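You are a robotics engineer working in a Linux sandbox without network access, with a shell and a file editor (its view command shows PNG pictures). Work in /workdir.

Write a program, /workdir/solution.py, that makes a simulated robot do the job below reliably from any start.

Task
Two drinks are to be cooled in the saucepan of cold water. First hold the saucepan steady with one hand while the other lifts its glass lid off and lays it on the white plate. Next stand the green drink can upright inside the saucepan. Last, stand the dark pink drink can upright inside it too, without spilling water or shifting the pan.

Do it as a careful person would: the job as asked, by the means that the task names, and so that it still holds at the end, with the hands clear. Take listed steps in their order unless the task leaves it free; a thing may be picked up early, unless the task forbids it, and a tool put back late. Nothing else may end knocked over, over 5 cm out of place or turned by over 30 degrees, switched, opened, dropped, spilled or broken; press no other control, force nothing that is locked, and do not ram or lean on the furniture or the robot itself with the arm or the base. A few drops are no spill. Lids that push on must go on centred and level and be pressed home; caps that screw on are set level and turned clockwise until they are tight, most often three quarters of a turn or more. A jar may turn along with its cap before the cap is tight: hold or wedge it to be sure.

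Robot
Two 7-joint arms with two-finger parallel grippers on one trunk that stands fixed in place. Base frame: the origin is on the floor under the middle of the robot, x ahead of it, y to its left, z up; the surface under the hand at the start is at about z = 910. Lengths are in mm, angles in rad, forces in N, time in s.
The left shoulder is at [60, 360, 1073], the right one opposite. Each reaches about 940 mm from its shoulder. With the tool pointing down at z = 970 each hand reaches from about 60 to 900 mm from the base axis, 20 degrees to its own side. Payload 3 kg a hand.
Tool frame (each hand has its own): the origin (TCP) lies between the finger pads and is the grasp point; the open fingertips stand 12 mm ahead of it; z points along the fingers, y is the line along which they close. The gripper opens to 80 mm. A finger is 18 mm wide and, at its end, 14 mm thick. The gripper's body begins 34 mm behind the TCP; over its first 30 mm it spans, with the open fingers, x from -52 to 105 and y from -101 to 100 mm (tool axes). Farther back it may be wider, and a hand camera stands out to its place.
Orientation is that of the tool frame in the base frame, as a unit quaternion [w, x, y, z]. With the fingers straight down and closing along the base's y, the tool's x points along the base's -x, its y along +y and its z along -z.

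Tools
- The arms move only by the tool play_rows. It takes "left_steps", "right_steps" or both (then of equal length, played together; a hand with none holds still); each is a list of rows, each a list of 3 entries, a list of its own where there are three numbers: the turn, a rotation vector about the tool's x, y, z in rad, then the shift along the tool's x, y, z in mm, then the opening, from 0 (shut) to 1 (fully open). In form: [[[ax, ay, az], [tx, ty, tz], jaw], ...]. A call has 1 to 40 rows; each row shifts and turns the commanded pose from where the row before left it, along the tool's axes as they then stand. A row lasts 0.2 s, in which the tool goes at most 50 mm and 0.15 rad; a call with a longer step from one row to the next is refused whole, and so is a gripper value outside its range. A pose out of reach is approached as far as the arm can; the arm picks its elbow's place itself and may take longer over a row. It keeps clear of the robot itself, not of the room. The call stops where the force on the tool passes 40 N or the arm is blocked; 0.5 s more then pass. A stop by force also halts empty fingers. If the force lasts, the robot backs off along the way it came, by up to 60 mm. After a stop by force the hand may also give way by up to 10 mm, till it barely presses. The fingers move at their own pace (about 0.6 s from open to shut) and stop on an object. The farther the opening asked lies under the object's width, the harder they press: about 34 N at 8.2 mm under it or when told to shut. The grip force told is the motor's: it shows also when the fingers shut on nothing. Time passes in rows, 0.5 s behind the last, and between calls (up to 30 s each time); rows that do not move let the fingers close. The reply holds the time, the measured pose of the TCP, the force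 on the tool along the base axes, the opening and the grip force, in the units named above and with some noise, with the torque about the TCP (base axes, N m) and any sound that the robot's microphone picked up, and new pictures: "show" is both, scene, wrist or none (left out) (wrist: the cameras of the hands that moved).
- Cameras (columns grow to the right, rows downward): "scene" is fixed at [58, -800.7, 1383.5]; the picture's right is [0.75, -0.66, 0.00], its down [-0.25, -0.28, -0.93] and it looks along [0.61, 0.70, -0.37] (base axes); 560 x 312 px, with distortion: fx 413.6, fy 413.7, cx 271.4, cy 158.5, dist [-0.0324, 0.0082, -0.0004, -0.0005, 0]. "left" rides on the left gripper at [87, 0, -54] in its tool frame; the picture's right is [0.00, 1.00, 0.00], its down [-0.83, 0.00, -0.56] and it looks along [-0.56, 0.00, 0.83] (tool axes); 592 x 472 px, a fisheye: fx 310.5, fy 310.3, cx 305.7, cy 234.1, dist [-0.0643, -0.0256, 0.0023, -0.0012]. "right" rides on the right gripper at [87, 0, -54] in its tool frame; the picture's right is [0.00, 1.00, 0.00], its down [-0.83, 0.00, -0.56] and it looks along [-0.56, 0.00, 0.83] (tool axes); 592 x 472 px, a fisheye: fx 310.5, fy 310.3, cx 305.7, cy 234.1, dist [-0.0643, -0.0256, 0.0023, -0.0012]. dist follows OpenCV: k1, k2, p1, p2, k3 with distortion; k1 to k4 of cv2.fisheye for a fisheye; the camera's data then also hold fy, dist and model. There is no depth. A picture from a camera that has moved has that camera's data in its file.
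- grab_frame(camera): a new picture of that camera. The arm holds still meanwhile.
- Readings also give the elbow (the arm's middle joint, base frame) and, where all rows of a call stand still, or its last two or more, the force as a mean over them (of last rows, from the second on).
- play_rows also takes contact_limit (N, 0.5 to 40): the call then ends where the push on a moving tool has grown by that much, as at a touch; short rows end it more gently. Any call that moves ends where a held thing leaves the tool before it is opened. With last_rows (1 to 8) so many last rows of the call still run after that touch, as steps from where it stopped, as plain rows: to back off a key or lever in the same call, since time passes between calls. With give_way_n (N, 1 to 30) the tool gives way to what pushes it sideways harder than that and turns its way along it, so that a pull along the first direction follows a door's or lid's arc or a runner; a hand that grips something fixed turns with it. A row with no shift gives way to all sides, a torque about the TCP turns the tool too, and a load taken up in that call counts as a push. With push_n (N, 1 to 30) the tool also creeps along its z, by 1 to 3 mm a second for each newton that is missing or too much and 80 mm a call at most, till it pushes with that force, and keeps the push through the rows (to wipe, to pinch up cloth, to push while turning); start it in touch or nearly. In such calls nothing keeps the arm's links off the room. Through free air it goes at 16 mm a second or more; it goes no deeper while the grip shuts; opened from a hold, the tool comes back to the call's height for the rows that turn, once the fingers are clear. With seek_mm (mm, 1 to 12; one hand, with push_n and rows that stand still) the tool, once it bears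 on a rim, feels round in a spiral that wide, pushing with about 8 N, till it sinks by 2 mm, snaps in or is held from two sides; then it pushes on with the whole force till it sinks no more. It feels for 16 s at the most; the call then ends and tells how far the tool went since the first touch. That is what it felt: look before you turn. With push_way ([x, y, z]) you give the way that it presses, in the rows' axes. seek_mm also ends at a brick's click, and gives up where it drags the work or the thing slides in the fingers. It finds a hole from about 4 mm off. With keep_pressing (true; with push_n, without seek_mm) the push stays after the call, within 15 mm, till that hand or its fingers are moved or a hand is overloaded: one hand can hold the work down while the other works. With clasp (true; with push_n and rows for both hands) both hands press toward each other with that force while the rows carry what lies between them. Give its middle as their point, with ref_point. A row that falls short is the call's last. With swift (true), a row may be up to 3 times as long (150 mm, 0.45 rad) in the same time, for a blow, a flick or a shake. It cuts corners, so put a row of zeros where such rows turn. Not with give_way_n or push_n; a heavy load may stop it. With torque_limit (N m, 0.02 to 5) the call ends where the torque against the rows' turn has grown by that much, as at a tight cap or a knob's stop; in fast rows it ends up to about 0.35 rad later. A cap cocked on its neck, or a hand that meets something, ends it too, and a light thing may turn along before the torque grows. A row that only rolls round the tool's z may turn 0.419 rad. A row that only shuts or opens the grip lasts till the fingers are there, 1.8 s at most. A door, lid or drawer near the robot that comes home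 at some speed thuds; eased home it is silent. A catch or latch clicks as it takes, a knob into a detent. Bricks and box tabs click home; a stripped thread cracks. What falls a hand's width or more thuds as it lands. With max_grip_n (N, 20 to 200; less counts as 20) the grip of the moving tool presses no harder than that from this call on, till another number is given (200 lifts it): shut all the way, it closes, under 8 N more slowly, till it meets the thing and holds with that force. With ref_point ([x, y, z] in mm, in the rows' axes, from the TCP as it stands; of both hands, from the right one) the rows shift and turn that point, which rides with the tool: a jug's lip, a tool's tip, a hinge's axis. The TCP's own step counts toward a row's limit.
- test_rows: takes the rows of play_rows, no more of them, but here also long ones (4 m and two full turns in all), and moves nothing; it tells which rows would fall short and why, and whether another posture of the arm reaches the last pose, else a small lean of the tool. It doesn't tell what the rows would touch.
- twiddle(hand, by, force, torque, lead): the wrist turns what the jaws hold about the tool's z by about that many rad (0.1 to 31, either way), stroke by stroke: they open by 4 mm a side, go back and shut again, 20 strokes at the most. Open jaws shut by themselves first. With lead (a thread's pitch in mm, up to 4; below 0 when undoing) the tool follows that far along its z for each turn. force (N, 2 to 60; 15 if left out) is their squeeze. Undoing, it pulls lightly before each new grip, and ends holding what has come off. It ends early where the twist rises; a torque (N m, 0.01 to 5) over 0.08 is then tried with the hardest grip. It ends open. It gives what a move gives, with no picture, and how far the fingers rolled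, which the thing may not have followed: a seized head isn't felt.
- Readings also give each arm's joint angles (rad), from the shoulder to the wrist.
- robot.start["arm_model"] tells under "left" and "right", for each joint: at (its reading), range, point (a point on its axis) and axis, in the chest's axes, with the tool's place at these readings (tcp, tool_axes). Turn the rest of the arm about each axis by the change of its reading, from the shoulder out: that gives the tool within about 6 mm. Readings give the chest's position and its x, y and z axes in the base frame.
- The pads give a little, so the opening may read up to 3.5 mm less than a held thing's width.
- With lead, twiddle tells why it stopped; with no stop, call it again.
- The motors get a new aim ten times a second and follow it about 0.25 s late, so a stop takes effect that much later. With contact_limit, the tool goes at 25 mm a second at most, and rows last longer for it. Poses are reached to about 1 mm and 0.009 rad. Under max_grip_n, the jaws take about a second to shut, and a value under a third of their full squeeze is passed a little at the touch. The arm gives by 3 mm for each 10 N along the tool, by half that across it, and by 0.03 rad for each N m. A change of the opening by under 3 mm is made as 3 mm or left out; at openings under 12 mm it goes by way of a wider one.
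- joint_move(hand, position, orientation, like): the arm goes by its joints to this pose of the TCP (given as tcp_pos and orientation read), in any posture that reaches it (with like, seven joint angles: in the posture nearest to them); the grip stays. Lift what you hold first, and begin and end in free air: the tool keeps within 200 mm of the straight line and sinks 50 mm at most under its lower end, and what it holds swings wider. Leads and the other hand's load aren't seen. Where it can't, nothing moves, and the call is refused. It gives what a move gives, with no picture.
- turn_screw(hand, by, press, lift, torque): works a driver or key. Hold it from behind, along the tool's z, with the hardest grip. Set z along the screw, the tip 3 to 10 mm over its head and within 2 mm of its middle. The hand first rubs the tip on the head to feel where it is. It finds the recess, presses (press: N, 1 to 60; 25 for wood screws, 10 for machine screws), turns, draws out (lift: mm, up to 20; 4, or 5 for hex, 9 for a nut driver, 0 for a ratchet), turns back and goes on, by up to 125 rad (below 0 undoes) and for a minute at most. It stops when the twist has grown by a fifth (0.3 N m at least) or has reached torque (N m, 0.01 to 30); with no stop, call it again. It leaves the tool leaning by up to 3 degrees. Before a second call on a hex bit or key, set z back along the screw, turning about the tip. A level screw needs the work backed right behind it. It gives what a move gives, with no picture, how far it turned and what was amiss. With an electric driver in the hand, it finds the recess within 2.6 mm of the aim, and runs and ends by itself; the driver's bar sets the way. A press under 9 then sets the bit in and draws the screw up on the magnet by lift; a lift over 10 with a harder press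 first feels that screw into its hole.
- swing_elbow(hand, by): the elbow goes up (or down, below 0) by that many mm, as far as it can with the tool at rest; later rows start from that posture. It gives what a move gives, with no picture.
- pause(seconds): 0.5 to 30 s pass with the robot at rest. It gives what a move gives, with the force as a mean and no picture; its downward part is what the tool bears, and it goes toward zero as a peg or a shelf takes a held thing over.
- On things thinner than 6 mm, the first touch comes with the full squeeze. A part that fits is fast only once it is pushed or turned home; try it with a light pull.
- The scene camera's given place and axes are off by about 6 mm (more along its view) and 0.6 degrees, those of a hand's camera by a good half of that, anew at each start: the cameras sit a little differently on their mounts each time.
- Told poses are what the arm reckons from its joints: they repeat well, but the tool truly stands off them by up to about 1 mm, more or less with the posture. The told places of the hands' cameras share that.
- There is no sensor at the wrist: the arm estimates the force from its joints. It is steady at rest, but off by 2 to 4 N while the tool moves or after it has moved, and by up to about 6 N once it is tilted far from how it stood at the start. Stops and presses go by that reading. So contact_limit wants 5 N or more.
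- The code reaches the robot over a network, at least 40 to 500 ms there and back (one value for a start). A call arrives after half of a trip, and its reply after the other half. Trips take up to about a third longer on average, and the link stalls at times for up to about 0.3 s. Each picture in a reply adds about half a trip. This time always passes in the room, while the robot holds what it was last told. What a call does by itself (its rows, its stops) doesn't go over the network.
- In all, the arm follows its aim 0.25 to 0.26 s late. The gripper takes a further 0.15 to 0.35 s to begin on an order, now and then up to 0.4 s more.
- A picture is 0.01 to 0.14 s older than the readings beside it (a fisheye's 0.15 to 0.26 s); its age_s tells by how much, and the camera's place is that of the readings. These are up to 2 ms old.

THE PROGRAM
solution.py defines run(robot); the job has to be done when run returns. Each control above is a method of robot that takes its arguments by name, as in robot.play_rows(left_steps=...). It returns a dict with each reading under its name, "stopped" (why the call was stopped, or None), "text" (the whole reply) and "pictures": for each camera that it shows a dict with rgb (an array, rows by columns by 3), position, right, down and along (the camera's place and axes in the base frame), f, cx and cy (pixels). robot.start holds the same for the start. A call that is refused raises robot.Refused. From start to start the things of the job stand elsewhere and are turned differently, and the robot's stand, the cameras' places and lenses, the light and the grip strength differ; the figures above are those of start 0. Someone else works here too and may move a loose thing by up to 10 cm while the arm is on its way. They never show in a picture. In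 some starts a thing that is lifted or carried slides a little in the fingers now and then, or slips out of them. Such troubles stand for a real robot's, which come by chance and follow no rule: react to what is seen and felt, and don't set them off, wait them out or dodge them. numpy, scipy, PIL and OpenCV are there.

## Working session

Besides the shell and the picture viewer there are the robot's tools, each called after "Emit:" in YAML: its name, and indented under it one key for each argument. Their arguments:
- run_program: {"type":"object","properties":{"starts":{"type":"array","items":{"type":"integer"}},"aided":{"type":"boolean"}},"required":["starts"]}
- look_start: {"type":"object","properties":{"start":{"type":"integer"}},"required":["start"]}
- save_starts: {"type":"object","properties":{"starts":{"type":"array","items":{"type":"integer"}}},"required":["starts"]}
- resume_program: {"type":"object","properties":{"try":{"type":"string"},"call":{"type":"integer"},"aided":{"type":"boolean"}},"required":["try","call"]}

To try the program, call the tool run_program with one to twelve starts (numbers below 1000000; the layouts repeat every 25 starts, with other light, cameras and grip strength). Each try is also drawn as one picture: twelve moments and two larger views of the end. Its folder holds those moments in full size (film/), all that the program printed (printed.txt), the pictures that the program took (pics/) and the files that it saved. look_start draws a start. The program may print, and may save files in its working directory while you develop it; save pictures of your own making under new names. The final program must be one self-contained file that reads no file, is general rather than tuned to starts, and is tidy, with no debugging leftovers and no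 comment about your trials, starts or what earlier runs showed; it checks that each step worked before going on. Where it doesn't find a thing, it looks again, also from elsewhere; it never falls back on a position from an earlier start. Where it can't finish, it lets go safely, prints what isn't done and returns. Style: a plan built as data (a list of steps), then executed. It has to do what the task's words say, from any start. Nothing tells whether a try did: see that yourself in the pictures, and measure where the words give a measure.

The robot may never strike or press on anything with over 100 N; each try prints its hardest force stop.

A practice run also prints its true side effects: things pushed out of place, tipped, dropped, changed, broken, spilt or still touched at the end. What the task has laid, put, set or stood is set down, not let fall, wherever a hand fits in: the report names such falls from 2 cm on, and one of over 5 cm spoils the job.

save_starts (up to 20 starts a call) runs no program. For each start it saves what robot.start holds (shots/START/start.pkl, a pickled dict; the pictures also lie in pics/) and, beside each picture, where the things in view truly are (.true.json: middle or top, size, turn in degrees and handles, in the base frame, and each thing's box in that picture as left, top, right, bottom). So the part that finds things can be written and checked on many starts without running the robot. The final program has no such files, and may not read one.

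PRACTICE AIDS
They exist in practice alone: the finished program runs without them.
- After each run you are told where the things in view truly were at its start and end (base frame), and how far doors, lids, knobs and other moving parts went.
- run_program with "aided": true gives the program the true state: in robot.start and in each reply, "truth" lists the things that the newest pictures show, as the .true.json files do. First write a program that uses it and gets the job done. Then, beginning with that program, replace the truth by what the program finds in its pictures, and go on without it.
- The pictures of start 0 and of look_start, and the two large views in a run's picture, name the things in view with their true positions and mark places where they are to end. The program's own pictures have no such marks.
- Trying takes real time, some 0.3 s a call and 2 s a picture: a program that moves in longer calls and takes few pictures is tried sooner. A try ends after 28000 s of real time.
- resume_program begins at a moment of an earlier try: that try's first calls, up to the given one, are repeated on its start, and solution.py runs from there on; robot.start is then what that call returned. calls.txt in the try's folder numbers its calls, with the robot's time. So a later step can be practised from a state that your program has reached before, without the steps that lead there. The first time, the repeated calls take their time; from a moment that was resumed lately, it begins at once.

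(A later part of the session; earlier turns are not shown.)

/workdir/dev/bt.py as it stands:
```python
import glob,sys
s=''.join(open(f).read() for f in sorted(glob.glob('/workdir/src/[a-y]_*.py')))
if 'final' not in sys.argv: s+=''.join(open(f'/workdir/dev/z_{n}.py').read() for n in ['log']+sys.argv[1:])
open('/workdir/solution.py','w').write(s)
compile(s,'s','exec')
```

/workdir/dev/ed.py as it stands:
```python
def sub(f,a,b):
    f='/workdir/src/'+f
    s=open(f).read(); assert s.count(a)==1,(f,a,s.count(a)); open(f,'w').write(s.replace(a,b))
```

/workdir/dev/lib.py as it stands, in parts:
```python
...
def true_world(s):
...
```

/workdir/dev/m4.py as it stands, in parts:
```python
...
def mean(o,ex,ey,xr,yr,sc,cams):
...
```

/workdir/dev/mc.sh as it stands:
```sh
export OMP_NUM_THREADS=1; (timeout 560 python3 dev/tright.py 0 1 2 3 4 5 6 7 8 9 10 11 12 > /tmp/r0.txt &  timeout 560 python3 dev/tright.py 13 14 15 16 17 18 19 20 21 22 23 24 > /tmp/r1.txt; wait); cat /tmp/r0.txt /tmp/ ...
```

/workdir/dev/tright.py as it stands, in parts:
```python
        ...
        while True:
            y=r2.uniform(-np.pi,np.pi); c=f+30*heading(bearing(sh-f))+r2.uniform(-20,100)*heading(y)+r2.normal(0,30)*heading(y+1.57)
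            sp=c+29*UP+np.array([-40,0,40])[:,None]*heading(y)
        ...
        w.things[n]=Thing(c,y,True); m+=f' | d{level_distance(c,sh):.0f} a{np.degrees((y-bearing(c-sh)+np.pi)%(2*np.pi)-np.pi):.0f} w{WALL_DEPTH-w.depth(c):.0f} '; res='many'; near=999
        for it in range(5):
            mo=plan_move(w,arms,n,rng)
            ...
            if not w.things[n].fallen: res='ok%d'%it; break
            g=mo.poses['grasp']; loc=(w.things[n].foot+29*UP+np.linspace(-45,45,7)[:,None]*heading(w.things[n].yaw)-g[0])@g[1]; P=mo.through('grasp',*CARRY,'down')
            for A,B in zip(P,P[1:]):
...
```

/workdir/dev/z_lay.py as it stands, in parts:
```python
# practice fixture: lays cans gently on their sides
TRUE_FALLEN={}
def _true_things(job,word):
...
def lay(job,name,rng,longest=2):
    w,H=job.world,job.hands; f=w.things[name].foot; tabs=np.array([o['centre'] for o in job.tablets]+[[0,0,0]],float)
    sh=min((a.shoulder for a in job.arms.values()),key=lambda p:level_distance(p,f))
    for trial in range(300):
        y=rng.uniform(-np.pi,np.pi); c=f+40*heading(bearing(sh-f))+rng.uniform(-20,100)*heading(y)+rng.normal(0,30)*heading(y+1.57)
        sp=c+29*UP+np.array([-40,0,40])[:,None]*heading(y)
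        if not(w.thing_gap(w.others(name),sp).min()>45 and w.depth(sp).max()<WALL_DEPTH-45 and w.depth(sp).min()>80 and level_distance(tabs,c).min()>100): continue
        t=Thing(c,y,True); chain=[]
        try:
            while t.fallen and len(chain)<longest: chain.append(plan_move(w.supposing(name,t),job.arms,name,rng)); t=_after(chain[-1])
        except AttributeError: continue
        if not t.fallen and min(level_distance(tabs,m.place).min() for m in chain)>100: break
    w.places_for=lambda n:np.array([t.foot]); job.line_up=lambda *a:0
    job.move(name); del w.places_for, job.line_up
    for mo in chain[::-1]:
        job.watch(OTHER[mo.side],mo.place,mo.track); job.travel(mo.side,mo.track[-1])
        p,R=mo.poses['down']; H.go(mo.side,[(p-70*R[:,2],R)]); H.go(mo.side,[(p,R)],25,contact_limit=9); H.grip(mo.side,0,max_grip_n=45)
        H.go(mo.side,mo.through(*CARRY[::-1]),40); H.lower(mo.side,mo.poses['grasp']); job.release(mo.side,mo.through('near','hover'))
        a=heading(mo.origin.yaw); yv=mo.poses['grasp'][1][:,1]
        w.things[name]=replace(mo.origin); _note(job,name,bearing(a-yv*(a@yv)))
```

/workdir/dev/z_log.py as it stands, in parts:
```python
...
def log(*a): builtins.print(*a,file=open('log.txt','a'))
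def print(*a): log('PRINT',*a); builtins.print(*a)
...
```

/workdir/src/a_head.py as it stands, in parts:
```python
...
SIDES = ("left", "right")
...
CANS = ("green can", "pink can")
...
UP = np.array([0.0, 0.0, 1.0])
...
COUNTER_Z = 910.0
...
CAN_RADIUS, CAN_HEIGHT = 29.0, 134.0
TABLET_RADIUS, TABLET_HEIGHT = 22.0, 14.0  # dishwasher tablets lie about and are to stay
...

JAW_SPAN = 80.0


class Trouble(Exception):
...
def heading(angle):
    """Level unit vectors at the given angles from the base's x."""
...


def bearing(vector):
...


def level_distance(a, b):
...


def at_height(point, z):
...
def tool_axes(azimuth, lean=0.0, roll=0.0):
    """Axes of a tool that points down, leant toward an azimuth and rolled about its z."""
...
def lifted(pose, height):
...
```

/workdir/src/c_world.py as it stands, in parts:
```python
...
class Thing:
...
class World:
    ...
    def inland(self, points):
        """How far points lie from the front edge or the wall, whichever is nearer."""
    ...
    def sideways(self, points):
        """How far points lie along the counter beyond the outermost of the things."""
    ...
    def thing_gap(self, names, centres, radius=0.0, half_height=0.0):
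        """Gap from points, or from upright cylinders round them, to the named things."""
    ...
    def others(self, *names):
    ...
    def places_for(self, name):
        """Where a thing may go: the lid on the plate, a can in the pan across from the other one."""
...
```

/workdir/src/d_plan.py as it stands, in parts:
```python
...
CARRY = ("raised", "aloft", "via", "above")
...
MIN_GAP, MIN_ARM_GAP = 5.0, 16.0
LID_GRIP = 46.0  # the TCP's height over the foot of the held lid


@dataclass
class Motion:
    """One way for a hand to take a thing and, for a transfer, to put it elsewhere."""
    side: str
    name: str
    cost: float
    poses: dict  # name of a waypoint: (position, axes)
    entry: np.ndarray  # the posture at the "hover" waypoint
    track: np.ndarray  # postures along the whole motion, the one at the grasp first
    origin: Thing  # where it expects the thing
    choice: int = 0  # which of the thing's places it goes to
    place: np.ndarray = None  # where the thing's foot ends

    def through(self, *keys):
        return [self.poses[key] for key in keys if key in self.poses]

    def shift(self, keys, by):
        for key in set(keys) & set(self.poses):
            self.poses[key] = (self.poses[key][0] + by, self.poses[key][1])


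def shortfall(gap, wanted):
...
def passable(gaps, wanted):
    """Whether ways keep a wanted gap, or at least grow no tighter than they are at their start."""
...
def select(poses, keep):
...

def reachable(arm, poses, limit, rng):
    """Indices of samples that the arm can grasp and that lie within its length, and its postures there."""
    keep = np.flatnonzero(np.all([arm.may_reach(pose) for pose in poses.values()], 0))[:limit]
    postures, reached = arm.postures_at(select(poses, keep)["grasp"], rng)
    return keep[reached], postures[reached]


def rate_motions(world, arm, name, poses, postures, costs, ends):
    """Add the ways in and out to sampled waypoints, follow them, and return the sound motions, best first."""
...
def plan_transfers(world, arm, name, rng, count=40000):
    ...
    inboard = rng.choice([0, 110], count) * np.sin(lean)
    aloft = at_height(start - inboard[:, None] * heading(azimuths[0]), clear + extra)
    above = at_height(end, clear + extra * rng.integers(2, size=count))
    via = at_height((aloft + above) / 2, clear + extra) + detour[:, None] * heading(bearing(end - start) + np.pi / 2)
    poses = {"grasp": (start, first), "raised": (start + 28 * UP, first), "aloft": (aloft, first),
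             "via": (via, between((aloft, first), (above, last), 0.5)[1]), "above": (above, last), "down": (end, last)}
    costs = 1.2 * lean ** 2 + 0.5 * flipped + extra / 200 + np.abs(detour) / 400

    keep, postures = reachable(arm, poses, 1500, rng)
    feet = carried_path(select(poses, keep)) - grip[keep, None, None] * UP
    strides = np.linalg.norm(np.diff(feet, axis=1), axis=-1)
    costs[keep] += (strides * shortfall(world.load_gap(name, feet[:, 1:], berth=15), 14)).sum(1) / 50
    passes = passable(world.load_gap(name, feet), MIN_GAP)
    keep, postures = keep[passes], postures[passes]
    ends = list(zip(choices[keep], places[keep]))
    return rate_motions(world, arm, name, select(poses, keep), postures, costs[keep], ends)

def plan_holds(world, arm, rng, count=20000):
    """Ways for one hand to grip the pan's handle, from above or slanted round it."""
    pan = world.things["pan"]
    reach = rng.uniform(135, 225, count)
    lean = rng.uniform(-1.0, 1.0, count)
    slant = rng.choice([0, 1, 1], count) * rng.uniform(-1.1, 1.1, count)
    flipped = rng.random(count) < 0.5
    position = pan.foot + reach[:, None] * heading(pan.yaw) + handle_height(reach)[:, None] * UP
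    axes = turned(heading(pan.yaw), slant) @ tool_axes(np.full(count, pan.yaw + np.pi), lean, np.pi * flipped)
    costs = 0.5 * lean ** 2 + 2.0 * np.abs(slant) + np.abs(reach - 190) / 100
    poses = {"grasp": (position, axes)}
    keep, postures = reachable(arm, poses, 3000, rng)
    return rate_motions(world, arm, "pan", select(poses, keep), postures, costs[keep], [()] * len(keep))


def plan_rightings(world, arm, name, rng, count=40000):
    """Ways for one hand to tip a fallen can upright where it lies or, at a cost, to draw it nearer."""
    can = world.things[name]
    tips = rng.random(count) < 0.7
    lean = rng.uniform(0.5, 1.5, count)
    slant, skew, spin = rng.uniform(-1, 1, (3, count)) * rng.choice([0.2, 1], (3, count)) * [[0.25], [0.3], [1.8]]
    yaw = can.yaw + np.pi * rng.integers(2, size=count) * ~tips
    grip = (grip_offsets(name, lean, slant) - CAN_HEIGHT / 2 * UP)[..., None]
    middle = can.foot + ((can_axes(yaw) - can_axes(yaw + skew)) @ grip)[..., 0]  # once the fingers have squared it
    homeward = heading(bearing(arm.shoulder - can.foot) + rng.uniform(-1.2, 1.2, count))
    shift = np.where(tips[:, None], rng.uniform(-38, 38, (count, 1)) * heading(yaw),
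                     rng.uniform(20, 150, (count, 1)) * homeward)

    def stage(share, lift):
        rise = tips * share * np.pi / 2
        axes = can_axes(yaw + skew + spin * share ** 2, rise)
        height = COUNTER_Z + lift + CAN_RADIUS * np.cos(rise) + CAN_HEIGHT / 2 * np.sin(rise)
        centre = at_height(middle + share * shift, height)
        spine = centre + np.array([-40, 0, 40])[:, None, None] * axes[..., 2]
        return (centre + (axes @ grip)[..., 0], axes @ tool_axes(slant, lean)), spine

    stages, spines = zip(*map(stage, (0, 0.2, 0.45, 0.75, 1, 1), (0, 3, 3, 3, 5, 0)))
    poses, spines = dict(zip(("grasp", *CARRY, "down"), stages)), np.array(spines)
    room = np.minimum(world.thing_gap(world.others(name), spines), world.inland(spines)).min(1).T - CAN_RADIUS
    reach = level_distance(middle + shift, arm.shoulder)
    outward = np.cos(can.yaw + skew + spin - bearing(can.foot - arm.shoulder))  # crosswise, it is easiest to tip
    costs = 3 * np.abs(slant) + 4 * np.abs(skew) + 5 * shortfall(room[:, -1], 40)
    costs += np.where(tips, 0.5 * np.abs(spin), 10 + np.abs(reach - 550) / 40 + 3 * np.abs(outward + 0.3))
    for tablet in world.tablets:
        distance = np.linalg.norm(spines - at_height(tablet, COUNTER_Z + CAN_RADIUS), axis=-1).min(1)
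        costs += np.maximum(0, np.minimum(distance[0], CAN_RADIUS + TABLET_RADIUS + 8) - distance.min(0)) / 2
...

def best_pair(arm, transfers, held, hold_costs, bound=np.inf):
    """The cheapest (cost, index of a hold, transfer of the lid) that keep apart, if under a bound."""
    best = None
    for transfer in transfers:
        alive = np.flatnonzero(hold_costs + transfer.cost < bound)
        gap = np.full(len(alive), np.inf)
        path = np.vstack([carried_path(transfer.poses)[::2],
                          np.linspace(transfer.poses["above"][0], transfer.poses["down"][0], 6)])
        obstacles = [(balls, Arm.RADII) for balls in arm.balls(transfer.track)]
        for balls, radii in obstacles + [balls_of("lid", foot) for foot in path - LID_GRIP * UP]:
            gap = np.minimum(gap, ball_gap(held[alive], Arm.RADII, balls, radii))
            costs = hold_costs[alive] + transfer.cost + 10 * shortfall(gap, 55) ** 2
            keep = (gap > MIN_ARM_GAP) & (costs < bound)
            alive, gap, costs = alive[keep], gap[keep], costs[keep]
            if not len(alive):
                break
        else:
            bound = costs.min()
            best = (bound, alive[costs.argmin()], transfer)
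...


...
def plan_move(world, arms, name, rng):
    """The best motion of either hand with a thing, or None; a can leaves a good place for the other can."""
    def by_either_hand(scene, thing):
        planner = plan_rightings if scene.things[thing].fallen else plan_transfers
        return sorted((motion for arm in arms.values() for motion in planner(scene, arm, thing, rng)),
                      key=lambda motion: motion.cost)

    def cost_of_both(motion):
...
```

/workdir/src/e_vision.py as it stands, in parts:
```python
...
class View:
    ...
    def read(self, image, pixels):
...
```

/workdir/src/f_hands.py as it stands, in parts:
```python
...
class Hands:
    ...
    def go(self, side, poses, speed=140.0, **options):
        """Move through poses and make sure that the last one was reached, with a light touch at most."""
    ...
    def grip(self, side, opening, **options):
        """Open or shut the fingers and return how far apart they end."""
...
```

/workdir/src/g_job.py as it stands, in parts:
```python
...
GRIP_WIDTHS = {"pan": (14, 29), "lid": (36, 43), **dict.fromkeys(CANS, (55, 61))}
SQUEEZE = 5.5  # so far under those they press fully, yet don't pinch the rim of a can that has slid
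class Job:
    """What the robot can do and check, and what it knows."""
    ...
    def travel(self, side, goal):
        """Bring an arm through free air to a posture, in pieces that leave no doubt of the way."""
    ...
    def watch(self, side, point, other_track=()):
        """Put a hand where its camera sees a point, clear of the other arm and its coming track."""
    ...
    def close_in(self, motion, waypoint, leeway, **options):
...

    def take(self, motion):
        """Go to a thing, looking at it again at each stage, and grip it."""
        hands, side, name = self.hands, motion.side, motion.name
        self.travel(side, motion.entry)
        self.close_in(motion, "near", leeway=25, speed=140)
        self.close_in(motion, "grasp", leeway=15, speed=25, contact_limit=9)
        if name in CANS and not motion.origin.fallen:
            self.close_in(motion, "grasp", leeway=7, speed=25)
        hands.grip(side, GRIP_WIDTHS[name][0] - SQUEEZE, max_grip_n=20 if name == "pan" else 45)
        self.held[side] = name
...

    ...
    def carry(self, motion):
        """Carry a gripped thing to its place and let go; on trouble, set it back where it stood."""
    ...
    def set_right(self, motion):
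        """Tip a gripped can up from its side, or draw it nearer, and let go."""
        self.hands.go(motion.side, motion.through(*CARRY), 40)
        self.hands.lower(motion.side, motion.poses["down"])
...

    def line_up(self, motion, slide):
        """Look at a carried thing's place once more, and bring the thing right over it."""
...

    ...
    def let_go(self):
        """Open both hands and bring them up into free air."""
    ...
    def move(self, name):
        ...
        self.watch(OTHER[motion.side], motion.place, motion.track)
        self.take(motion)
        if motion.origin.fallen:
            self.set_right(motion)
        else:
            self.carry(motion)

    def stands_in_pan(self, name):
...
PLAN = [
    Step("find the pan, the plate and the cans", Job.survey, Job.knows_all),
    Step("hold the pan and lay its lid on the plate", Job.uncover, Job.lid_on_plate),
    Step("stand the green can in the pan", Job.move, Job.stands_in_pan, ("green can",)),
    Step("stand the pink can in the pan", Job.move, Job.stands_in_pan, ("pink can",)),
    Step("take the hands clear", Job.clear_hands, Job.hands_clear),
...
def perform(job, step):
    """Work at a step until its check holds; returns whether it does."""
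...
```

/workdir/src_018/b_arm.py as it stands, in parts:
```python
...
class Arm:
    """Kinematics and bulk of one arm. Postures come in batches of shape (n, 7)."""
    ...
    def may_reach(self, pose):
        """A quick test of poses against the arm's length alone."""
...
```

View /workdir/pics/m.png

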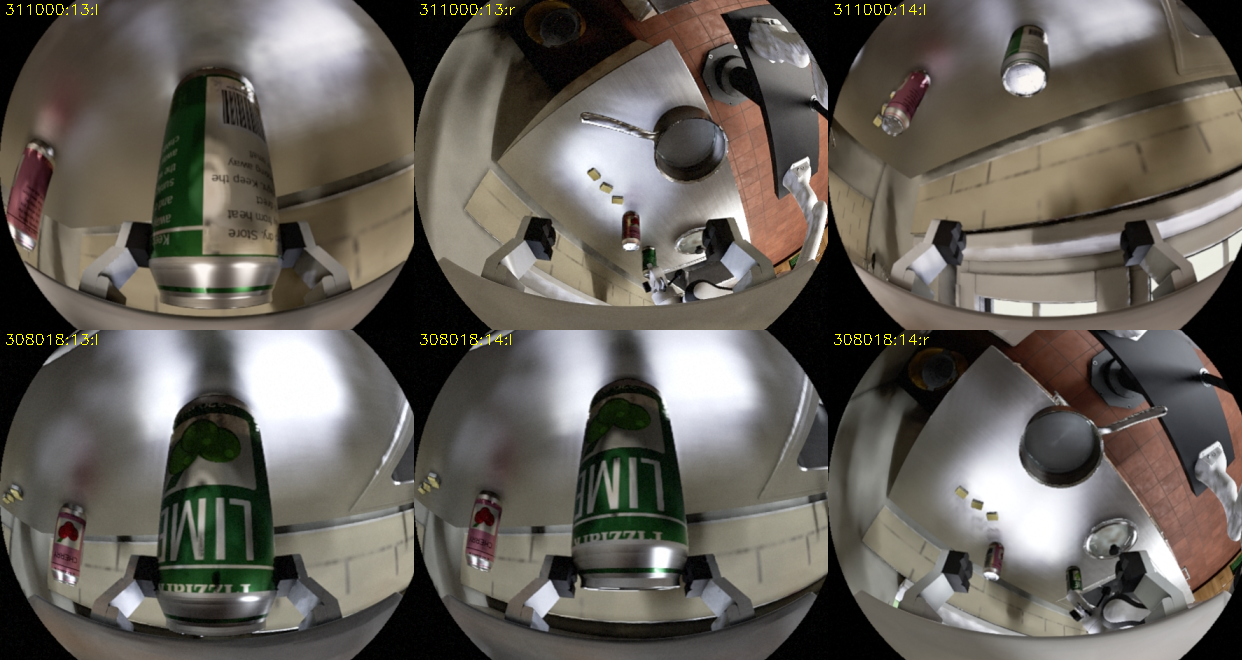

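```bash
cd /workdir && cp -r src src_020 && python3 - <<'E'
import sys; sys.path.insert(0,'dev')
from ed import sub
sub('a_head.py','''JAW_SPAN = 80.0
''','''JAW_SPAN = 80.0
TIP_RADIUS, TIP_AHEAD = 9.0, 3.0  # a fingertip is about round, with its middle so far ahead of the TCP
''')
sub('d_plan.py','''    place: np.ndarray = None  # where the thing's foot ends
''','''    place: np.ndarray = None  # where the thing's foot ends
    rolls: bool = False  # the thing is rolled under the open fingers, not gripped
''')
sub('d_plan.py','''def plan_rightings(world''','''def sweep_costs(world, name, spines):
    """What a fallen can risks on paths, given as points of its axis (stage, point, path, 3); infinite if barred."""
    room = np.minimum(world.thing_gap(world.others(name), spines), world.inland(spines)).min(1).T - CAN_RADIUS
    costs = 5 * shortfall(room[:, -1], 40)
    for tablet in world.tablets:
        distance = np.linalg.norm(spines - at_height(tablet, COUNTER_Z + CAN_RADIUS), axis=-1).min(1)
        costs += np.maximum(0, np.minimum(distance[0], CAN_RADIUS + TABLET_RADIUS + 8) - distance.min(0)) / 2
    return np.where(passable(room, MIN_GAP) & (world.sideways(spines[-1].mean(0)) < 15), costs, np.inf)


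def plan_rightings(world''')
s=open('src/d_plan.py').read()
a=s.index('    poses, spines = dict(zip(("grasp", *CARRY, "down"), stages))'); b=s.index('def best_pair')
s=s[:a]+'''    poses = dict(zip(("grasp", *CARRY, "down"), stages))
    reach = level_distance(middle + shift, arm.shoulder)
    outward = np.cos(can.yaw + skew + spin - bearing(can.foot - arm.shoulder))  # crosswise, it is easiest to tip
    costs = 3 * np.abs(slant) + 4 * np.abs(skew) + sweep_costs(world, name, np.array(spines))
    costs += np.where(tips, 0.5 * np.abs(spin), 10 + np.abs(reach - 550) / 40 + 3 * np.abs(outward + 0.3))
    usable = np.flatnonzero(costs < np.inf)
    keep, postures = reachable(arm, select(poses, usable), 4000, rng)
    keep = usable[keep]
    places = at_height(middle + shift, COUNTER_Z)[keep]
    return rate_motions(world, arm, name, select(poses, keep), postures, costs[keep], [(0, place) for place in places])


def plan_rollings(world, arm, name, rng, count=2000):
    """Ways for one hand's fingertips to roll a fallen can a little nearer, as a last resort."""
    can = world.things[name]
    across = heading(can.yaw + np.pi / 2)
    outward = across * np.sign(across @ (can.foot - arm.shoulder))
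    axes = tool_axes(bearing(outward), rng.uniform(0.2, 1.1, count), np.pi * rng.integers(2, size=count))
    behind, ahead = rng.uniform(0, 0.5, (count, 1)), 0.55  # where the tips come and leave: angles from the can's crest
    radius = CAN_RADIUS + TIP_RADIUS

    def stage(share, lift):
        angle = behind - share * (behind + ahead)
        centre = can.foot + CAN_RADIUS * UP + radius * (angle - behind) * outward
        tips = centre + radius * np.sin(angle) * outward + (radius * np.cos(angle) + lift) * UP
        return (tips - TIP_AHEAD * axes[..., 2], axes), centre + SPINE * heading(can.yaw)

    stages, spines = zip(*map(stage, (0, 0, 0.25, 0.5, 0.75, 1), (8, -2.5, -2.5, -2.5, -2.5, 0)))
    poses, places = dict(zip(("grasp", *CARRY, "down"), stages)), at_height(spines[-1].mean(0), COUNTER_Z)
    costs = 16 + np.abs(level_distance(places, arm.shoulder) - 550) / 40 + sweep_costs(world, name, np.array(spines))
    keep, postures = reachable(arm, poses, costs, count, rng)
    ends = [(0, place, True) for place in places[keep]]
    return rate_motions(world, arm, name, select(poses, keep), postures, costs[keep], ends)


'''+s[b:]
open('src/d_plan.py','w').write(s)
sub('d_plan.py','''    usable = np.flatnonzero(costs < np.inf)
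    keep, postures = reachable(arm, select(poses, usable), 4000, rng)
    keep = usable[keep]
    places = at_height(middle + shift, COUNTER_Z)[keep]
    return rate_motions(world, arm, name, select(poses, keep), postures, costs[keep], [(0, place) for place in places])
''','''    keep, postures = reachable(arm, poses, costs, 4000, rng)
    ends = [(0, place) for place in at_height(middle + shift, COUNTER_Z)[keep]]
    return rate_motions(world, arm, name, select(poses, keep), postures, costs[keep], ends)
''')
sub('d_plan.py','''def reachable(arm, poses, limit, rng):
    """Indices of samples that the arm can grasp and that lie within its length, and its postures there."""
    keep = np.flatnonzero(np.all([arm.may_reach(pose) for pose in poses.values()], 0))[:limit]
''','''def reachable(arm, poses, costs, limit, rng):
    """Indices of unbarred samples that the arm can grasp and that lie within its length, and its postures there."""
    keep = np.flatnonzero(np.all([costs < np.inf, *map(arm.may_reach, poses.values())], 0))[:limit]
''')
sub('d_plan.py','reachable(arm, poses, 1500, rng)','reachable(arm, poses, costs, 1500, rng)')
sub('d_plan.py','reachable(arm, poses, 3000, rng)','reachable(arm, poses, costs, 3000, rng)')
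sub('d_plan.py','''        spine = centre + np.array([-40, 0, 40])[:, None, None] * axes[..., 2]
        return (centre + (axes @ grip)[..., 0], axes @ tool_axes(slant, lean)), spine
''','''        return (centre + (axes @ grip)[..., 0], axes @ tool_axes(slant, lean)), centre + SPINE * axes[..., 2]
''')
sub('d_plan.py','''LID_GRIP = 46.0  # the TCP's height over the foot of the held lid
''','''LID_GRIP = 46.0  # the TCP's height over the foot of the held lid
SPINE = np.array([-40, 0, 40])[:, None, None]  # points along a can's axis, from its middle
''')
sub('d_plan.py','''        planner = plan_rightings if scene.things[thing].fallen else plan_transfers
        return sorted((motion for arm in arms.values() for motion in planner(scene, arm, thing, rng)),
                      key=lambda motion: motion.cost)
''','''        planners = (plan_rightings, plan_rollings) if scene.things[thing].fallen else (plan_transfers,)
        motions = sum((planner(scene, arm, thing, rng) for arm in arms.values() for planner in planners), [])
        return sorted(motions, key=lambda motion: motion.cost)
''')
sub('g_job.py','''    def take(self, motion):
        """Go to a thing, looking at it again at each stage, and grip it."""
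        hands, side, name = self.hands, motion.side, motion.name
        self.travel(side, motion.entry)
        self.close_in(motion, "near", leeway=25, speed=140)
        self.close_in(motion, "grasp", leeway=15, speed=25, contact_limit=9)
        if name in CANS and not motion.origin.fallen:
            self.close_in(motion, "grasp", leeway=7, speed=25)
        hands.grip(side, GRIP_WIDTHS[name][0] - SQUEEZE''','''    def reach(self, motion):
        """Go to a thing, looking at it again at each stage."""
        self.travel(motion.side, motion.entry)
        self.close_in(motion, "near", leeway=25, speed=140)
        self.close_in(motion, "grasp", leeway=15, speed=25, contact_limit=9)
        if motion.name in CANS and not motion.origin.fallen:
            self.close_in(motion, "grasp", leeway=7, speed=25)

    def take(self, motion):
        side, name = motion.side, motion.name
        self.reach(motion)
        self.hands.grip(side, GRIP_WIDTHS[name][0] - SQUEEZE''')
sub('g_job.py','''    def line_up(self''','''    def roll(self, motion):
        """Roll a fallen can nearer under the fingertips."""
        self.reach(motion)
        self.world.things[motion.name] = replace(motion.origin, foot=motion.place, lost=True)
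        self.hands.go(motion.side, motion.through(*CARRY, "down"), 15)
        self.hands.go(motion.side, motion.through("off", "away"), 70)

    def line_up(self''')
sub('g_job.py','''        self.take(motion)
        if motion.origin.fallen:
            self.set_right(motion)
        else:
            self.carry(motion)
''','''        if motion.rolls:
            self.roll(motion)
        elif motion.origin.fallen:
            self.set_right(motion)
        else:
            self.take(motion)
            self.carry(motion)
''')
sub('g_job.py','''        """Tip a gripped can up from its side, or draw it nearer, and let go."""
''','''        """Take a fallen can, tip it up or draw it nearer, and let go."""
        self.take(motion)
''')
s=open('dev/tright.py').read()
s=s.replace("            g=mo.poses['grasp']; loc","            if mo.rolls:\n                w.things[n]=replace(w.things[n],foot=mo.place); m+=f'R{mo.cost:.0f} '; near=min([near]+[level_distance(mo.place+np.linspace(-45,45,7)[:,None]*heading(w.things[n].yaw),t).min() for t in tabs]); continue\n            g=mo.poses['grasp']; loc").replace('range(5)','range(7)')
s=s.replace("y=r2.uniform(-np.pi,np.pi); c","y=r2.uniform(-np.pi,np.pi) if k==0 else bearing(f-sh)+r2.choice([-1.57,1.57])+r2.normal(0,.4); c")
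open('dev/tright.py','w').write(s)
E
sed -i 's/NONE|many|HIT|Counter|Error/NONE|many|HIT|Counter|Error|R[0-9]/' dev/mc.sh; sh dev/mc.sh
```

```text
 3 | d612 a-133 w345 c5 ok1 | d675 a78 w276 c1 ok1 | d586 a-95 w375 NONE0 17s
 5 | d870 a84 w147 c17 c1 ok2 | d862 a114 w136 c17 c1 ok2 | d909 a-108 w80 R26 R24 R23 c3 ok4 47s
 7 | d844 a-105 w143 c20 c3 ok2 | d858 a116 w142 c18 c2 ok2 | d883 a-78 w104 R24 c21 c4 ok3 19s
12 | d910 a-65 w156 c25 c21 c19 c19 c4 ok5 | d843 a-52 w194 NONE0 | d840 a-114 w226 c6 ok1 34s
Counter({'ok2': 17, 'ok1': 15, 'ok3': 2, 'NONE0': 2, 'ok4': 2, 'ok5': 1})
15 | d874 a59 w72 R24 R23 c20 c3 ok4 | d813 a-81 w125 c20 c3 ok2 | d838 a-70 w97 c20 c4 ok2 28s
18 | d898 a-53 w121 c20 c5 ok2 | d870 a-41 w147 c19 c4 ok2 | d934 a-76 w95 NONE0 24s
20 | d843 a-86 w128 R23 c5 ok2 | d771 a-81 w162 c4 ok1 | d799 a64 w106 c15 c11 c2 ok3 24s
21 | d879 a119 w93 R24 c18 c1 ok3 | d840 a-84 w197 c3 ok1 | d849 a-108 w188 c5 ok1 22s
22 | d819 a-54 w167 c21 c20 c24 c39 c33 c4 ok6HIT t5 | d928 a-53 w55 c25 c20 c19 c4 ok4 | d873 a119 w116 c20 c5 ok2 31s
Counter({'ok2': 15, 'ok1': 13, 'ok4': 3, 'ok3': 3, 'NONE0': 1, 'ok6HIT': 1})
```

```bash
cd /workdir && sed -i 's/y=rng.uniform(-np.pi,np.pi); c=f+40/y=bearing(f-sh)+rng.choice([-1.57,1.57])+rng.normal(0,.3) if CROSS else rng.uniform(-np.pi,np.pi); c=f+40/; s/^TRUE_FALLEN={}/TRUE_FALLEN={}; CROSS=False/; s/if not t.fallen and min(/if not t.fallen and not any(m.rolls for m in chain) and min(/' dev/z_lay.py && cat > dev/z_roll.py <<'E'

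CROSS=True
def _run(robot):
    global plan_rightings
    job=Job(robot); job.tablets=_true_things(job,'tablet'); perform(job,PLAN[0]); rng=np.random.default_rng(int(robot.start['left_tcp_pos'][0]*10)); w=job.world
    job.tablets+=_true_things(job,'tablet'); print('LID',perform(job,PLAN[1])); real=plan_rightings; left=[0]
    plan_rightings=lambda *a:[] if left[0]>0 else real(*a)
    def roll(m):
        o=min(_true_things(job,'drink can'),key=lambda o:level_distance(np.array(o['centre']),m.place)); go=job.hands.go
        if left[0]==2: job.hands.go=lambda side,poses,speed=140.,**k:[go(side,p,speed,**k) for p in ([[q] for q in poses] if speed==15 else [poses])]
        left[0]-=1
        try: Job.roll(job,m)
        finally: job.hands.__dict__.pop('go',0)
        log('ROLL from',o['centre'],'plan',m.place)
        for _ in range(2):
            job.watch(m.side,m.place); o=min(_true_things(job,'drink can'),key=lambda o:level_distance(np.array(o['centre']),m.place)); log('ROLL to',o['centre'],o['yaw'])
    job.roll=roll
    for name,step in zip(CANS,PLAN[2:]):
        f=w.things[name].foot; left[0]=0
        try: lay(job,name,rng)
        except Trouble as e: print('FIXTURE',e); job.let_go(); w.__dict__.pop('places_for',0); job.__dict__.pop('line_up',0)
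        w.things[name]=Thing(f,lost=True); log('FIXTURE laid'); left[0]=2
        print(name,perform(job,step))
    perform(job,PLAN[4])
E
python3 dev/bt.py lay roll
```

```text
(no output)
```

Emit:
run_program:
  starts: [21,17,7]
  aided: true

```text
start 21: the program ran to its end; ended at 654 s after 245 calls; force stops 0; side effects: none; picture: runs/021_start21/film.png
truly, at the start (base frame, mm): saucepan middle [446.0, -235.0, 959.0], turned -103.0 degrees; saucepan lid middle [464.0, -154.0, 1025.0], turned -103.0 degrees; greasy plate middle [547.0, 273.0, 920.0], turned -168.0 degrees; drink can middle [641.0, 75.0, 977.0], turned -3.0 degrees; saucepan top [464.0, -154.0, 915.0], turned -103.0 degrees; drink can middle [884.0, 23.0, 977.0], turned -96.0 degrees; dishwasher tablet middle [730.0, -241.0, 917.0], turned 90.0 degrees; dishwasher tablet middle [730.0, -181.0, 917.0], turned 115.0 degrees; dishwasher tablet middle [730.0, -121.0, 917.0], turned 140.0 degrees
truly, at the end (base frame, mm): saucepan middle [445.0, -235.0, 959.0], turned -102.0 degrees; saucepan lid middle [546.0, 272.0, 952.0], turned -63.0 degrees; greasy plate middle [547.0, 273.0, 920.0], turned -168.0 degrees; drink can middle [481.0, -186.0, 982.0], turned -130.0 degrees; drink can middle [447.0, -121.0, 982.0], turned -118.0 degrees
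truly, parts that move: top kitchen sink unit drawer slides from 0 (shut) to 475 (open) mm: 0 at the start, 0 to 0 on the way, 0 at the end; second kitchen sink unit drawer slides from 0 (shut) to 475 (open) mm: 0 at the start, 0 to 0 on the way, 0 at the end
LID True
Trying to stand the green can in the pan: the left hand was held up: it fell short.
green can True
Trying to stand the pink can in the pan: the left hand was held up: it fell short.
pink can True

start 17: the program ran to its end; ended at 955 s after 333 calls; force stops 1, the hardest at 40 N; side effects: can lime tipped; can cherry tipped; picture: runs/021_start17/film.png
truly, at the start (base frame, mm): saucepan middle [522.0, -347.0, 959.0], turned -119.0 degrees; saucepan lid middle [562.0, -274.0, 1025.0], turned -119.0 degrees; greasy plate middle [688.0, 203.0, 920.0], turned 131.0 degrees; drink can middle [923.0, 152.0, 977.0], turned 109.0 degrees; saucepan top [562.0, -274.0, 915.0], turned -119.0 degrees; drink can middle [794.0, 18.0, 977.0], turned 92.0 degrees; dishwasher tablet middle [780.0, -341.0, 917.0], turned 90.0 degrees; dishwasher tablet middle [780.0, -281.0, 917.0], turned 115.0 degrees; dishwasher tablet middle [780.0, -221.0, 917.0], turned 140.0 degrees
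truly, at the end (base frame, mm): saucepan middle [521.0, -347.0, 959.0], turned -119.0 degrees; saucepan lid middle [689.0, 202.0, 952.0], turned -65.0 degrees; greasy plate middle [688.0, 203.0, 920.0], turned 131.0 degrees; drink can middle [848.0, 190.0, 939.0], turned 149.0 degrees; saucepan top [561.0, -274.0, 915.0], turned -119.0 degrees; drink can middle [749.0, 52.0, 939.0], turned 141.0 degrees
truly, parts that move: top kitchen sink unit drawer slides from 0 (shut) to 475 (open) mm: 0 at the start, 0 to 0 on the way, 0 at the end; second kitchen sink unit drawer slides from 0 (shut) to 475 (open) mm: 0 at the start, 0 to 0 on the way, 0 at the end; tap lever turns from 0 (shut) to 40 (open) degrees: -0 at the start, -0 to -0 on the way, -0 at the end; tap spout turns from 0 (shut) to 60 (open) degrees: 0 at the start, 0 to 0 on the way, 0 at the end
LID True
Trying to stand the green can in the pan: the left hand was held up: stopped in row 4 (left hand): the force on the tool passed its limit at 40 N (the readings are from after the stop).
Trying to stand the green can in the pan: neither hand has a way to move the green can.
Trying to stand the green can in the pan: neither hand has a way to move the green can.
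Trying to stand the green can in the pan: neither hand has a way to move the green can.
Trying to stand the green can in the pan: neither hand has a way to move the green can.
Trying to stand the green can in the pan: neither hand has a way to move the green can.
Trying to stand the green can in the pan: neither hand has a way to move the green can.
Trying to stand the green can in the pan: neither hand has a way to move the green can.
Trying to stand the green can in the pan: neither hand has a way to move the green can.
Trying to stand the green can in the pan: neither hand has a way to move the green can.
Trying to stand the green can in the pan: neither hand has a way to move the green can.
green can False
Trying to stand the pink can in the pan: neither hand has a way to move the pink can.
Trying to stand the pink can in the pan: neither hand has a way to move the pink can.
Trying to stand the pink can in the pan: neither hand has a way to move the pink can.
Trying to stand the pink can in the pan: neither hand has a way to move the pink can.
Trying to stand the pink can in the pan: neither hand has a way to move the pink can.
Trying to stand the pink can in the pan: neither hand has a way to move the pink can.
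Trying to stand the pink can in the pan: neither hand has a way to move the pink can.
Trying to stand the pink can in the pan: neither hand has a way to move the pink can.
Trying to stand the pink can in the pan: neither hand has a way to move the pink can.
Trying to stand the pink can in the pan: neither hand has a way to move the pink can.
Trying to stand the pink can in the pan: neither hand has a way to move the pink can.
Trying to stand the pink can in the pan: neither hand has a way to move the pink can.
pink can False

start 7: the program ran to its end; ended at 669 s after 234 calls; force stops 0; side effects: none; picture: runs/021_start7/film.png
truly, at the start (base frame, mm): saucepan middle [537.0, -248.0, 959.0], turned -26.0 degrees; saucepan lid middle [462.0, -212.0, 1025.0], turned -26.0 degrees; greasy plate middle [576.0, 234.0, 920.0], turned -79.0 degrees; drink can middle [775.0, 76.0, 977.0], turned -110.0 degrees; drink can middle [961.0, -254.0, 977.0], turned 98.0 degrees; dishwasher tablet middle [780.0, -291.0, 917.0], turned 90.0 degrees; dishwasher tablet middle [780.0, -231.0, 917.0], turned 115.0 degrees; dishwasher tablet middle [780.0, -171.0, 917.0], turned 140.0 degrees
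truly, at the end (base frame, mm): saucepan middle [538.0, -246.0, 959.0], turned -25.0 degrees; saucepan lid middle [568.0, 231.0, 952.0], turned 52.0 degrees; greasy plate middle [570.0, 234.0, 920.0], turned -77.0 degrees; drink can middle [443.0, -179.0, 982.0], turned 42.0 degrees; drink can middle [477.0, -243.0, 982.0], turned 32.0 degrees
truly, parts that move: top kitchen sink unit drawer slides from 0 (shut) to 475 (open) mm: 0 at the start, 0 to 0 on the way, 0 at the end; second kitchen sink unit drawer slides from 0 (shut) to 475 (open) mm: 0 at the start, 0 to 0 on the way, 0 at the end; tap spout turns from 0 (shut) to 60 (open) degrees: 0 at the start, 0 to 0 on the way, 0 at the end; tap lever turns from 0 (shut) to 40 (open) degrees: -0 at the start, -0 to -0 on the way, -0 at the end
LID True
FIXTURE the left hand was held up: stopped in row 6 (left hand): the held thing left the tool
Trying to stand the green can in the pan: the left hand was held up: it fell short.
green can True
pink can True
```

```bash
cd /workdir && cat > dev/rl.sh <<'E'
for d in runs/$1*; do echo == $d; awk '/FIXTURE laid/{f=1} /PRINT (green|pink) can/{f=0} f' $d/log.txt | grep -E "ROLL|PLAN_MOVE [lr]|roll|listcomp|lambda|close_in.*STOP|held up" | cut -c1-130 | sed 's/ w [0-9. ]*//'; done
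E
sh dev/rl.sh 021
```

```text
== runs/021_start17
PLAN_MOVE left green can c24.6 lean22 sl0 cam-0.4
  203.7 <lambda> l [847.5, 188.2, 1052.9] F [-0.5, 0.8, 2.7]
  210.1 <lambda> l [871.2, 174.0, 988.5] F [0.3, 0.8, 1.6]
  211.5 <lambda> l [871.7, 173.9, 982.0] F [0.6, 2.3, 8.5]
  213.0 <lambda> l [861.7, 179.1, 980.6] F [-0.8, 1.5, 15.0]
  214.4 <lambda> l [853.9, 183.4, 979.9] F [-4.8, -0.6, 18.1]
  215.7 <lambda> l [849.1, 186.9, 976.6] F [0.8, 1.6, 0.8]STOP stopped in row 4 (left hand): the force  ['stops so fa
PRINT Trying to stand the green can in the pan: the left hand was held up: stopped in row 4 (left hand): the force on the tool pas
PLAN_MOVE left green can c25.5 lean18 sl0 cam-0.3
  257.0 roll l [827.4, 201.2, 973.9] F [1.1, 0.5, 2.0]['stops so far'] 
  260.3 roll l [806.9, 214.7, 1165.0] F [0.4, -0.7, 1.6]['stops so far'] 
ROLL from [864.0, 181.0, 939.0] plan [846.4 190.2 910. ]
ROLL to [848.0, 190.0, 939.0] 149.0
ROLL to [848.0, 190.0, 939.0] 149.0
== runs/021_start21
PLAN_MOVE left green can c18.3 lean18 sl0 cam0.3
  187.5 <lambda> l [663.6, 69.9, 1049.3] F [0.5, -0.7, 1.2]
  193.8 <lambda> l [684.4, 62.9, 983.1] F [0.6, 0.4, -0.1]
  195.1 <lambda> l [684.9, 63.5, 979.0] F [1.5, 0.7, 9.8]
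PRINT Trying to stand the green can in the pan: the left hand was held up: it fell short.
PLAN_MOVE left green can c18.4 lean14 sl0 cam0.2
  245.1 roll l [610.8, 85.7, 976.5] F [0.7, -1.4, 3.8]
  248.5 roll l [591.5, 93.0, 1162.9] F [0.8, -1.4, 0.5]
ROLL from [667.0, 67.0, 939.0] plan [630.2  79.  910. ]
ROLL to [631.0, 79.0, 939.0] -15.0
ROLL to [631.0, 79.0, 939.0] -15.0
PLAN_MOVE left green can c1.2 lean32 sl1 cam0.5
PLAN_MOVE left green can c0.9 lean22 sl0 cam-0.4
PLAN_MOVE left pink can c22.0 lean27 sl0 cam-0.4
  482.3 <lambda> l [795.5, 25.8, 1045.3] F [0.0, -0.8, 0.5]
  488.6 <lambda> l [822.1, 9.2, 983.7] F [0.8, -1.7, 1.7]
  489.9 <lambda> l [822.3, 9.3, 978.4] F [3.2, -1.8, 8.3]
  491.9 <lambda> l [804.9, 17.3, 981.6] F [0.1, -5.1, 14.6]
PRINT Trying to stand the pink can in the pan: the left hand was held up: it fell short.
PLAN_MOVE left pink can c22.1 lean23 sl0 cam-0.4
  537.0 roll l [791.5, 135.0, 975.6] F [-1.3, -4.2, 3.6]
  540.4 roll l [764.0, 152.1, 1162.6] F [0.2, -1.3, 0.3]
ROLL from [847.0, 110.0, 939.0] plan [811.6 127.1 910. ]
ROLL to [821.0, 124.0, 939.0] 157.0
ROLL to [821.0, 124.0, 939.0] 157.0
PLAN_MOVE left pink can c2.8 lean27 sl10 cam0.4
PLAN_MOVE left pink can c1.4 lean16 sl0 cam-0.3
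== runs/021_start7
PLAN_MOVE left green can c20.1 lean30 sl0 cam0.5
  145.4 <lambda> l [729.5, 170.3, 1048.1] F [3.7, -2.6, -0.2]
  152.2 <lambda> l [761.7, 171.7, 987.4] F [4.0, -2.2, 0.6]
  153.7 <lambda> l [762.3, 172.4, 982.2] F [3.6, -2.2, 6.9]
  155.2 <lambda> l [752.9, 171.5, 981.2] F [4.6, -0.3, 13.6]
  156.9 <lambda> l [741.1, 170.0, 978.6] F [2.1, -0.4, 18.9]
  158.4 <lambda> l [730.4, 168.9, 976.0] F [-1.6, -0.7, 20.7]
  159.7 <lambda> l [721.7, 168.2, 974.3] F [-0.5, -3.5, 23.2]
  163.4 <lambda> l [685.9, 174.4, 1151.1] F [2.7, -2.1, -2.2]
PRINT Trying to stand the green can in the pan: the left hand was held up: it fell short.
PLAN_MOVE left green can c22.1 lean12 sl0 cam-0.2
  207.2 roll l [698.3, 168.8, 976.0] F [3.6, -1.7, 4.8]
  210.7 roll l [683.0, 169.2, 1163.8] F [2.3, -1.1, -2.4]
ROLL from [740.0, 170.0, 939.0] plan [718.1 173.9 910. ]
ROLL to [722.0, 169.0, 939.0] -175.0
ROLL to [722.0, 169.0, 939.0] -175.0
PLAN_MOVE left green can c3.6 lean32 sl11 cam0.5
PLAN_MOVE left green can c1.2 lean21 sl0 cam-0.4
PLAN_MOVE right pink can c22.3 lean35 sl0 cam0.6
  473.0 <lambda> r [865.0, -342.8, 1040.5] F [-1.5, -2.3, 1.2]
  479.8 <lambda> r [905.0, -350.3, 982.1] F [-2.5, -2.4, 1.1]
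  481.2 <lambda> r [904.9, -350.5, 973.0] F [-3.5, -3.2, 1.9]
  483.3 <lambda> r [886.8, -346.9, 976.7] F [-2.7, -2.6, 1.7]
  485.4 <lambda> r [867.2, -343.4, 977.1] F [-1.6, -3.6, 0.4]
  487.6 <lambda> r [848.5, -340.1, 975.3] F [-2.2, -2.7, 0.4]
  489.6 <lambda> r [829.6, -335.7, 973.6] F [-1.0, -3.7, 0.5]
  493.3 <lambda> r [785.5, -328.2, 1165.5] F [-1.1, -3.5, 0.1]
ROLL from [892.0, -347.0, 939.0] plan [ 851.  -338.5  910. ]
ROLL to [810.0, -331.0, 939.0] 169.0
ROLL to [810.0, -331.0, 939.0] 169.0
PLAN_MOVE right pink can c33.2 lean12 sl0 cam0.2
  538.4 roll r [767.4, -325.2, 974.9] F [-4.1, -2.3, 7.8]
  541.9 roll r [750.4, -321.3, 1163.3] F [-1.9, -0.5, -0.8]
ROLL from [810.0, -331.0, 939.0] plan [ 788.8 -326.6  910. ]
ROLL to [799.0, -330.0, 939.0] 169.0
ROLL to [799.0, -330.0, 939.0] 169.0
PLAN_MOVE right pink can c2.4 lean26 sl3 cam0.4
PLAN_MOVE right pink can c2.0 lean18 sl0 cam-0.3
```

```bash
cd /workdir && python3 - <<'E'
import sys; sys.path.insert(0,'dev')
from ed import sub
sub('a_head.py','''TIP_RADIUS, TIP_AHEAD = 9.0, 3.0  # a fingertip is about round, with its middle so far ahead of the TCP
''','''FINGER_WIDTH, FINGER_TIP = 18.0, 12.0  # the fingers end so far ahead of the TCP
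''')
s=open('src/d_plan.py').read()
a=s.index('    axes = tool_axes(bearing(outward), rng.uniform(0.2'); b=s.index('    keep, postures = reachable(arm, poses, costs, count, rng)')
s=s[:a]+'''    axes = tool_axes(bearing(outward), rng.uniform(0.4, 1.1, count), np.pi * rng.integers(2, size=count))
    lower_edge = FINGER_TIP * axes[..., 2] - FINGER_WIDTH / 2 * np.sign(axes[:, 2:, 0]) * axes[..., 0]
    first, last = rng.uniform(0, 0.55, (count, 1)), -0.6  # the angles beyond the can's crest at which that edge bears

    def stage(share, lift):
        angle = first + share * (last - first)
        centre = can.foot + CAN_RADIUS * (UP + (angle - first) * outward)
        touch = centre + CAN_RADIUS * (np.sin(angle) * outward + np.cos(angle) * UP)
        return (touch + lift * UP - lower_edge, axes), centre + SPINE * heading(can.yaw)

    stages, spines = zip(*map(stage, (0, 0, 0.25, 0.5, 0.75, 1), (8, -2.5, -2.5, -2.5, -2.5, 0)))
    poses, places = dict(zip(("grasp", *CARRY, "down"), stages)), at_height(spines[-1].mean(0), COUNTER_Z)
    costs = 4 + level_distance(places, arm.shoulder) / 40 - 4 * first[:, 0] + sweep_costs(world, name, np.array(spines))
'''+s[b:]
open('src/d_plan.py','w').write(s)
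E
cat > dev/w34.py <<'E'
exec(open('/workdir/dev/lib.py').read())
for s,n,c,y in ((17,CANS[0],(848,190),59),(17,CANS[0],(848,190),239),(17,CANS[1],(749,52),51),(17,CANS[1],(749,52),231)):
    st,w=true_world(s); arms={h:Arm(h,st) for h in SIDES}; rng=np.random.default_rng(s); w.things['lid']=Thing(w.places_for('lid')[0]); m=''
    w.things[n]=Thing(np.array([*c,910.]),np.radians(y),True)
    for it in range(6):
        mo=plan_move(w,arms,n,rng)
        if mo is None: m+='NONE'; break
        if not w.things[n].fallen: m+='ok'; break
        a=mo.poses['down'][1]@mo.poses['grasp'][1].T@heading(w.things[n].yaw)
        w.things[n]=Thing(mo.place,bearing(a),a[2]<0.5); m+=f"{'cR'[mo.rolls]}{mo.cost:.0f}{np.round(mo.place[:2])} "
    print(s,c,y,m)
E
OMP_NUM_THREADS=1 python3 dev/w34.py; sed -i 's/rng.uniform(-1.2, 1.2, count))/rng.uniform(-2, 2, count))/' src/d_plan.py; OMP_NUM_THREADS=1 python3 dev/w34.py
```

```text
17 (848, 190) 59 NONE
17 (848, 190) 239 NONE
17 (749, 52) 51 c15[613.  -4.] c1[597. -35.] ok
17 (749, 52) 231 c1[730.  29.] ok
17 (848, 190) 59 NONE
17 (848, 190) 239 NONE
17 (749, 52) 51 c15[625.   1.] c1[622.  -3.] ok
17 (749, 52) 231 c1[734.  34.] ok
```

```bash
cd /workdir && sed -i 's/rng.uniform(-2, 2, count))/rng.uniform(-1.6, 1.6, count))/' src/d_plan.py && sh dev/mc.sh; sed -i '/if left\[0\]==2: job.hands.go/d' dev/z_roll.py; python3 - <<'E'
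s=open('/workdir/dev/z_roll.py').read()
s=s.replace("plan_rightings=lambda *a:[] if left[0]>0 else real(*a)","plan_rightings=lambda *a:[replace(m,cost=m.cost+30*(left[0]>0)) for m in real(*a)]")
s=s.replace("        left[0]-=1\n","        if left[0]==2: job.hands.go=lambda side,poses,speed=140.,**k:[go(side,p,speed,**k) for p in ([poses[:3],[lifted(q,2) for q in poses[3:]]] if speed==15 else [poses])]\n        left[0]-=1\n")
open('/workdir/dev/z_roll.py','w').write(s)
E
python3 dev/bt.py lay roll
```

```text
 5 | d870 a84 w147 c17 c1 ok2 | d862 a114 w136 c17 c1 ok2 | d909 a-108 w80 R26 R23 c22 c2 ok4 57s
 7 | d844 a-105 w143 c20 c3 ok2 | d858 a116 w142 c19 c3 ok2 | d883 a-78 w104 R23 c22 c6 ok3 26s
12 | d910 a-65 w156 R25 c19 c4 ok3 | d843 a-52 w194 NONE0 | d840 a-114 w226 c17 c6 ok2 40s
Counter({'ok2': 20, 'ok1': 13, 'ok3': 3, 'ok4': 1, 'ok5': 1, 'NONE0': 1})
15 | d874 a59 w72 R24 R22 c20 c5 ok4 | d813 a-81 w125 c19 c3 ok2 | d838 a-70 w97 c20 c3 ok2 34s
18 | d898 a-53 w121 c20 c15 c1 ok3 | d870 a-41 w147 c19 c4 ok2 | d934 a-76 w95 R30 R26 R24 c20 c3 ok5 48s
20 | d843 a-86 w128 R22 c7 ok2 | d771 a-81 w162 c4 ok1 | d799 a64 w106 c14 c4 ok2 24s
21 | d879 a119 w93 R23 c19 c2 ok3 | d840 a-84 w197 c3 ok1 | d849 a-108 w188 c17 c1 ok2 42s
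22 | d819 a-54 w167 c21 c23 c5 ok3 t49 | d928 a-53 w55 c25 R23 c21 c20 c4 ok5 | d873 a119 w116 c20 c3 ok2 33s
Counter({'ok2': 16, 'ok1': 12, 'ok3': 5, 'ok5': 2, 'ok4': 1})
```

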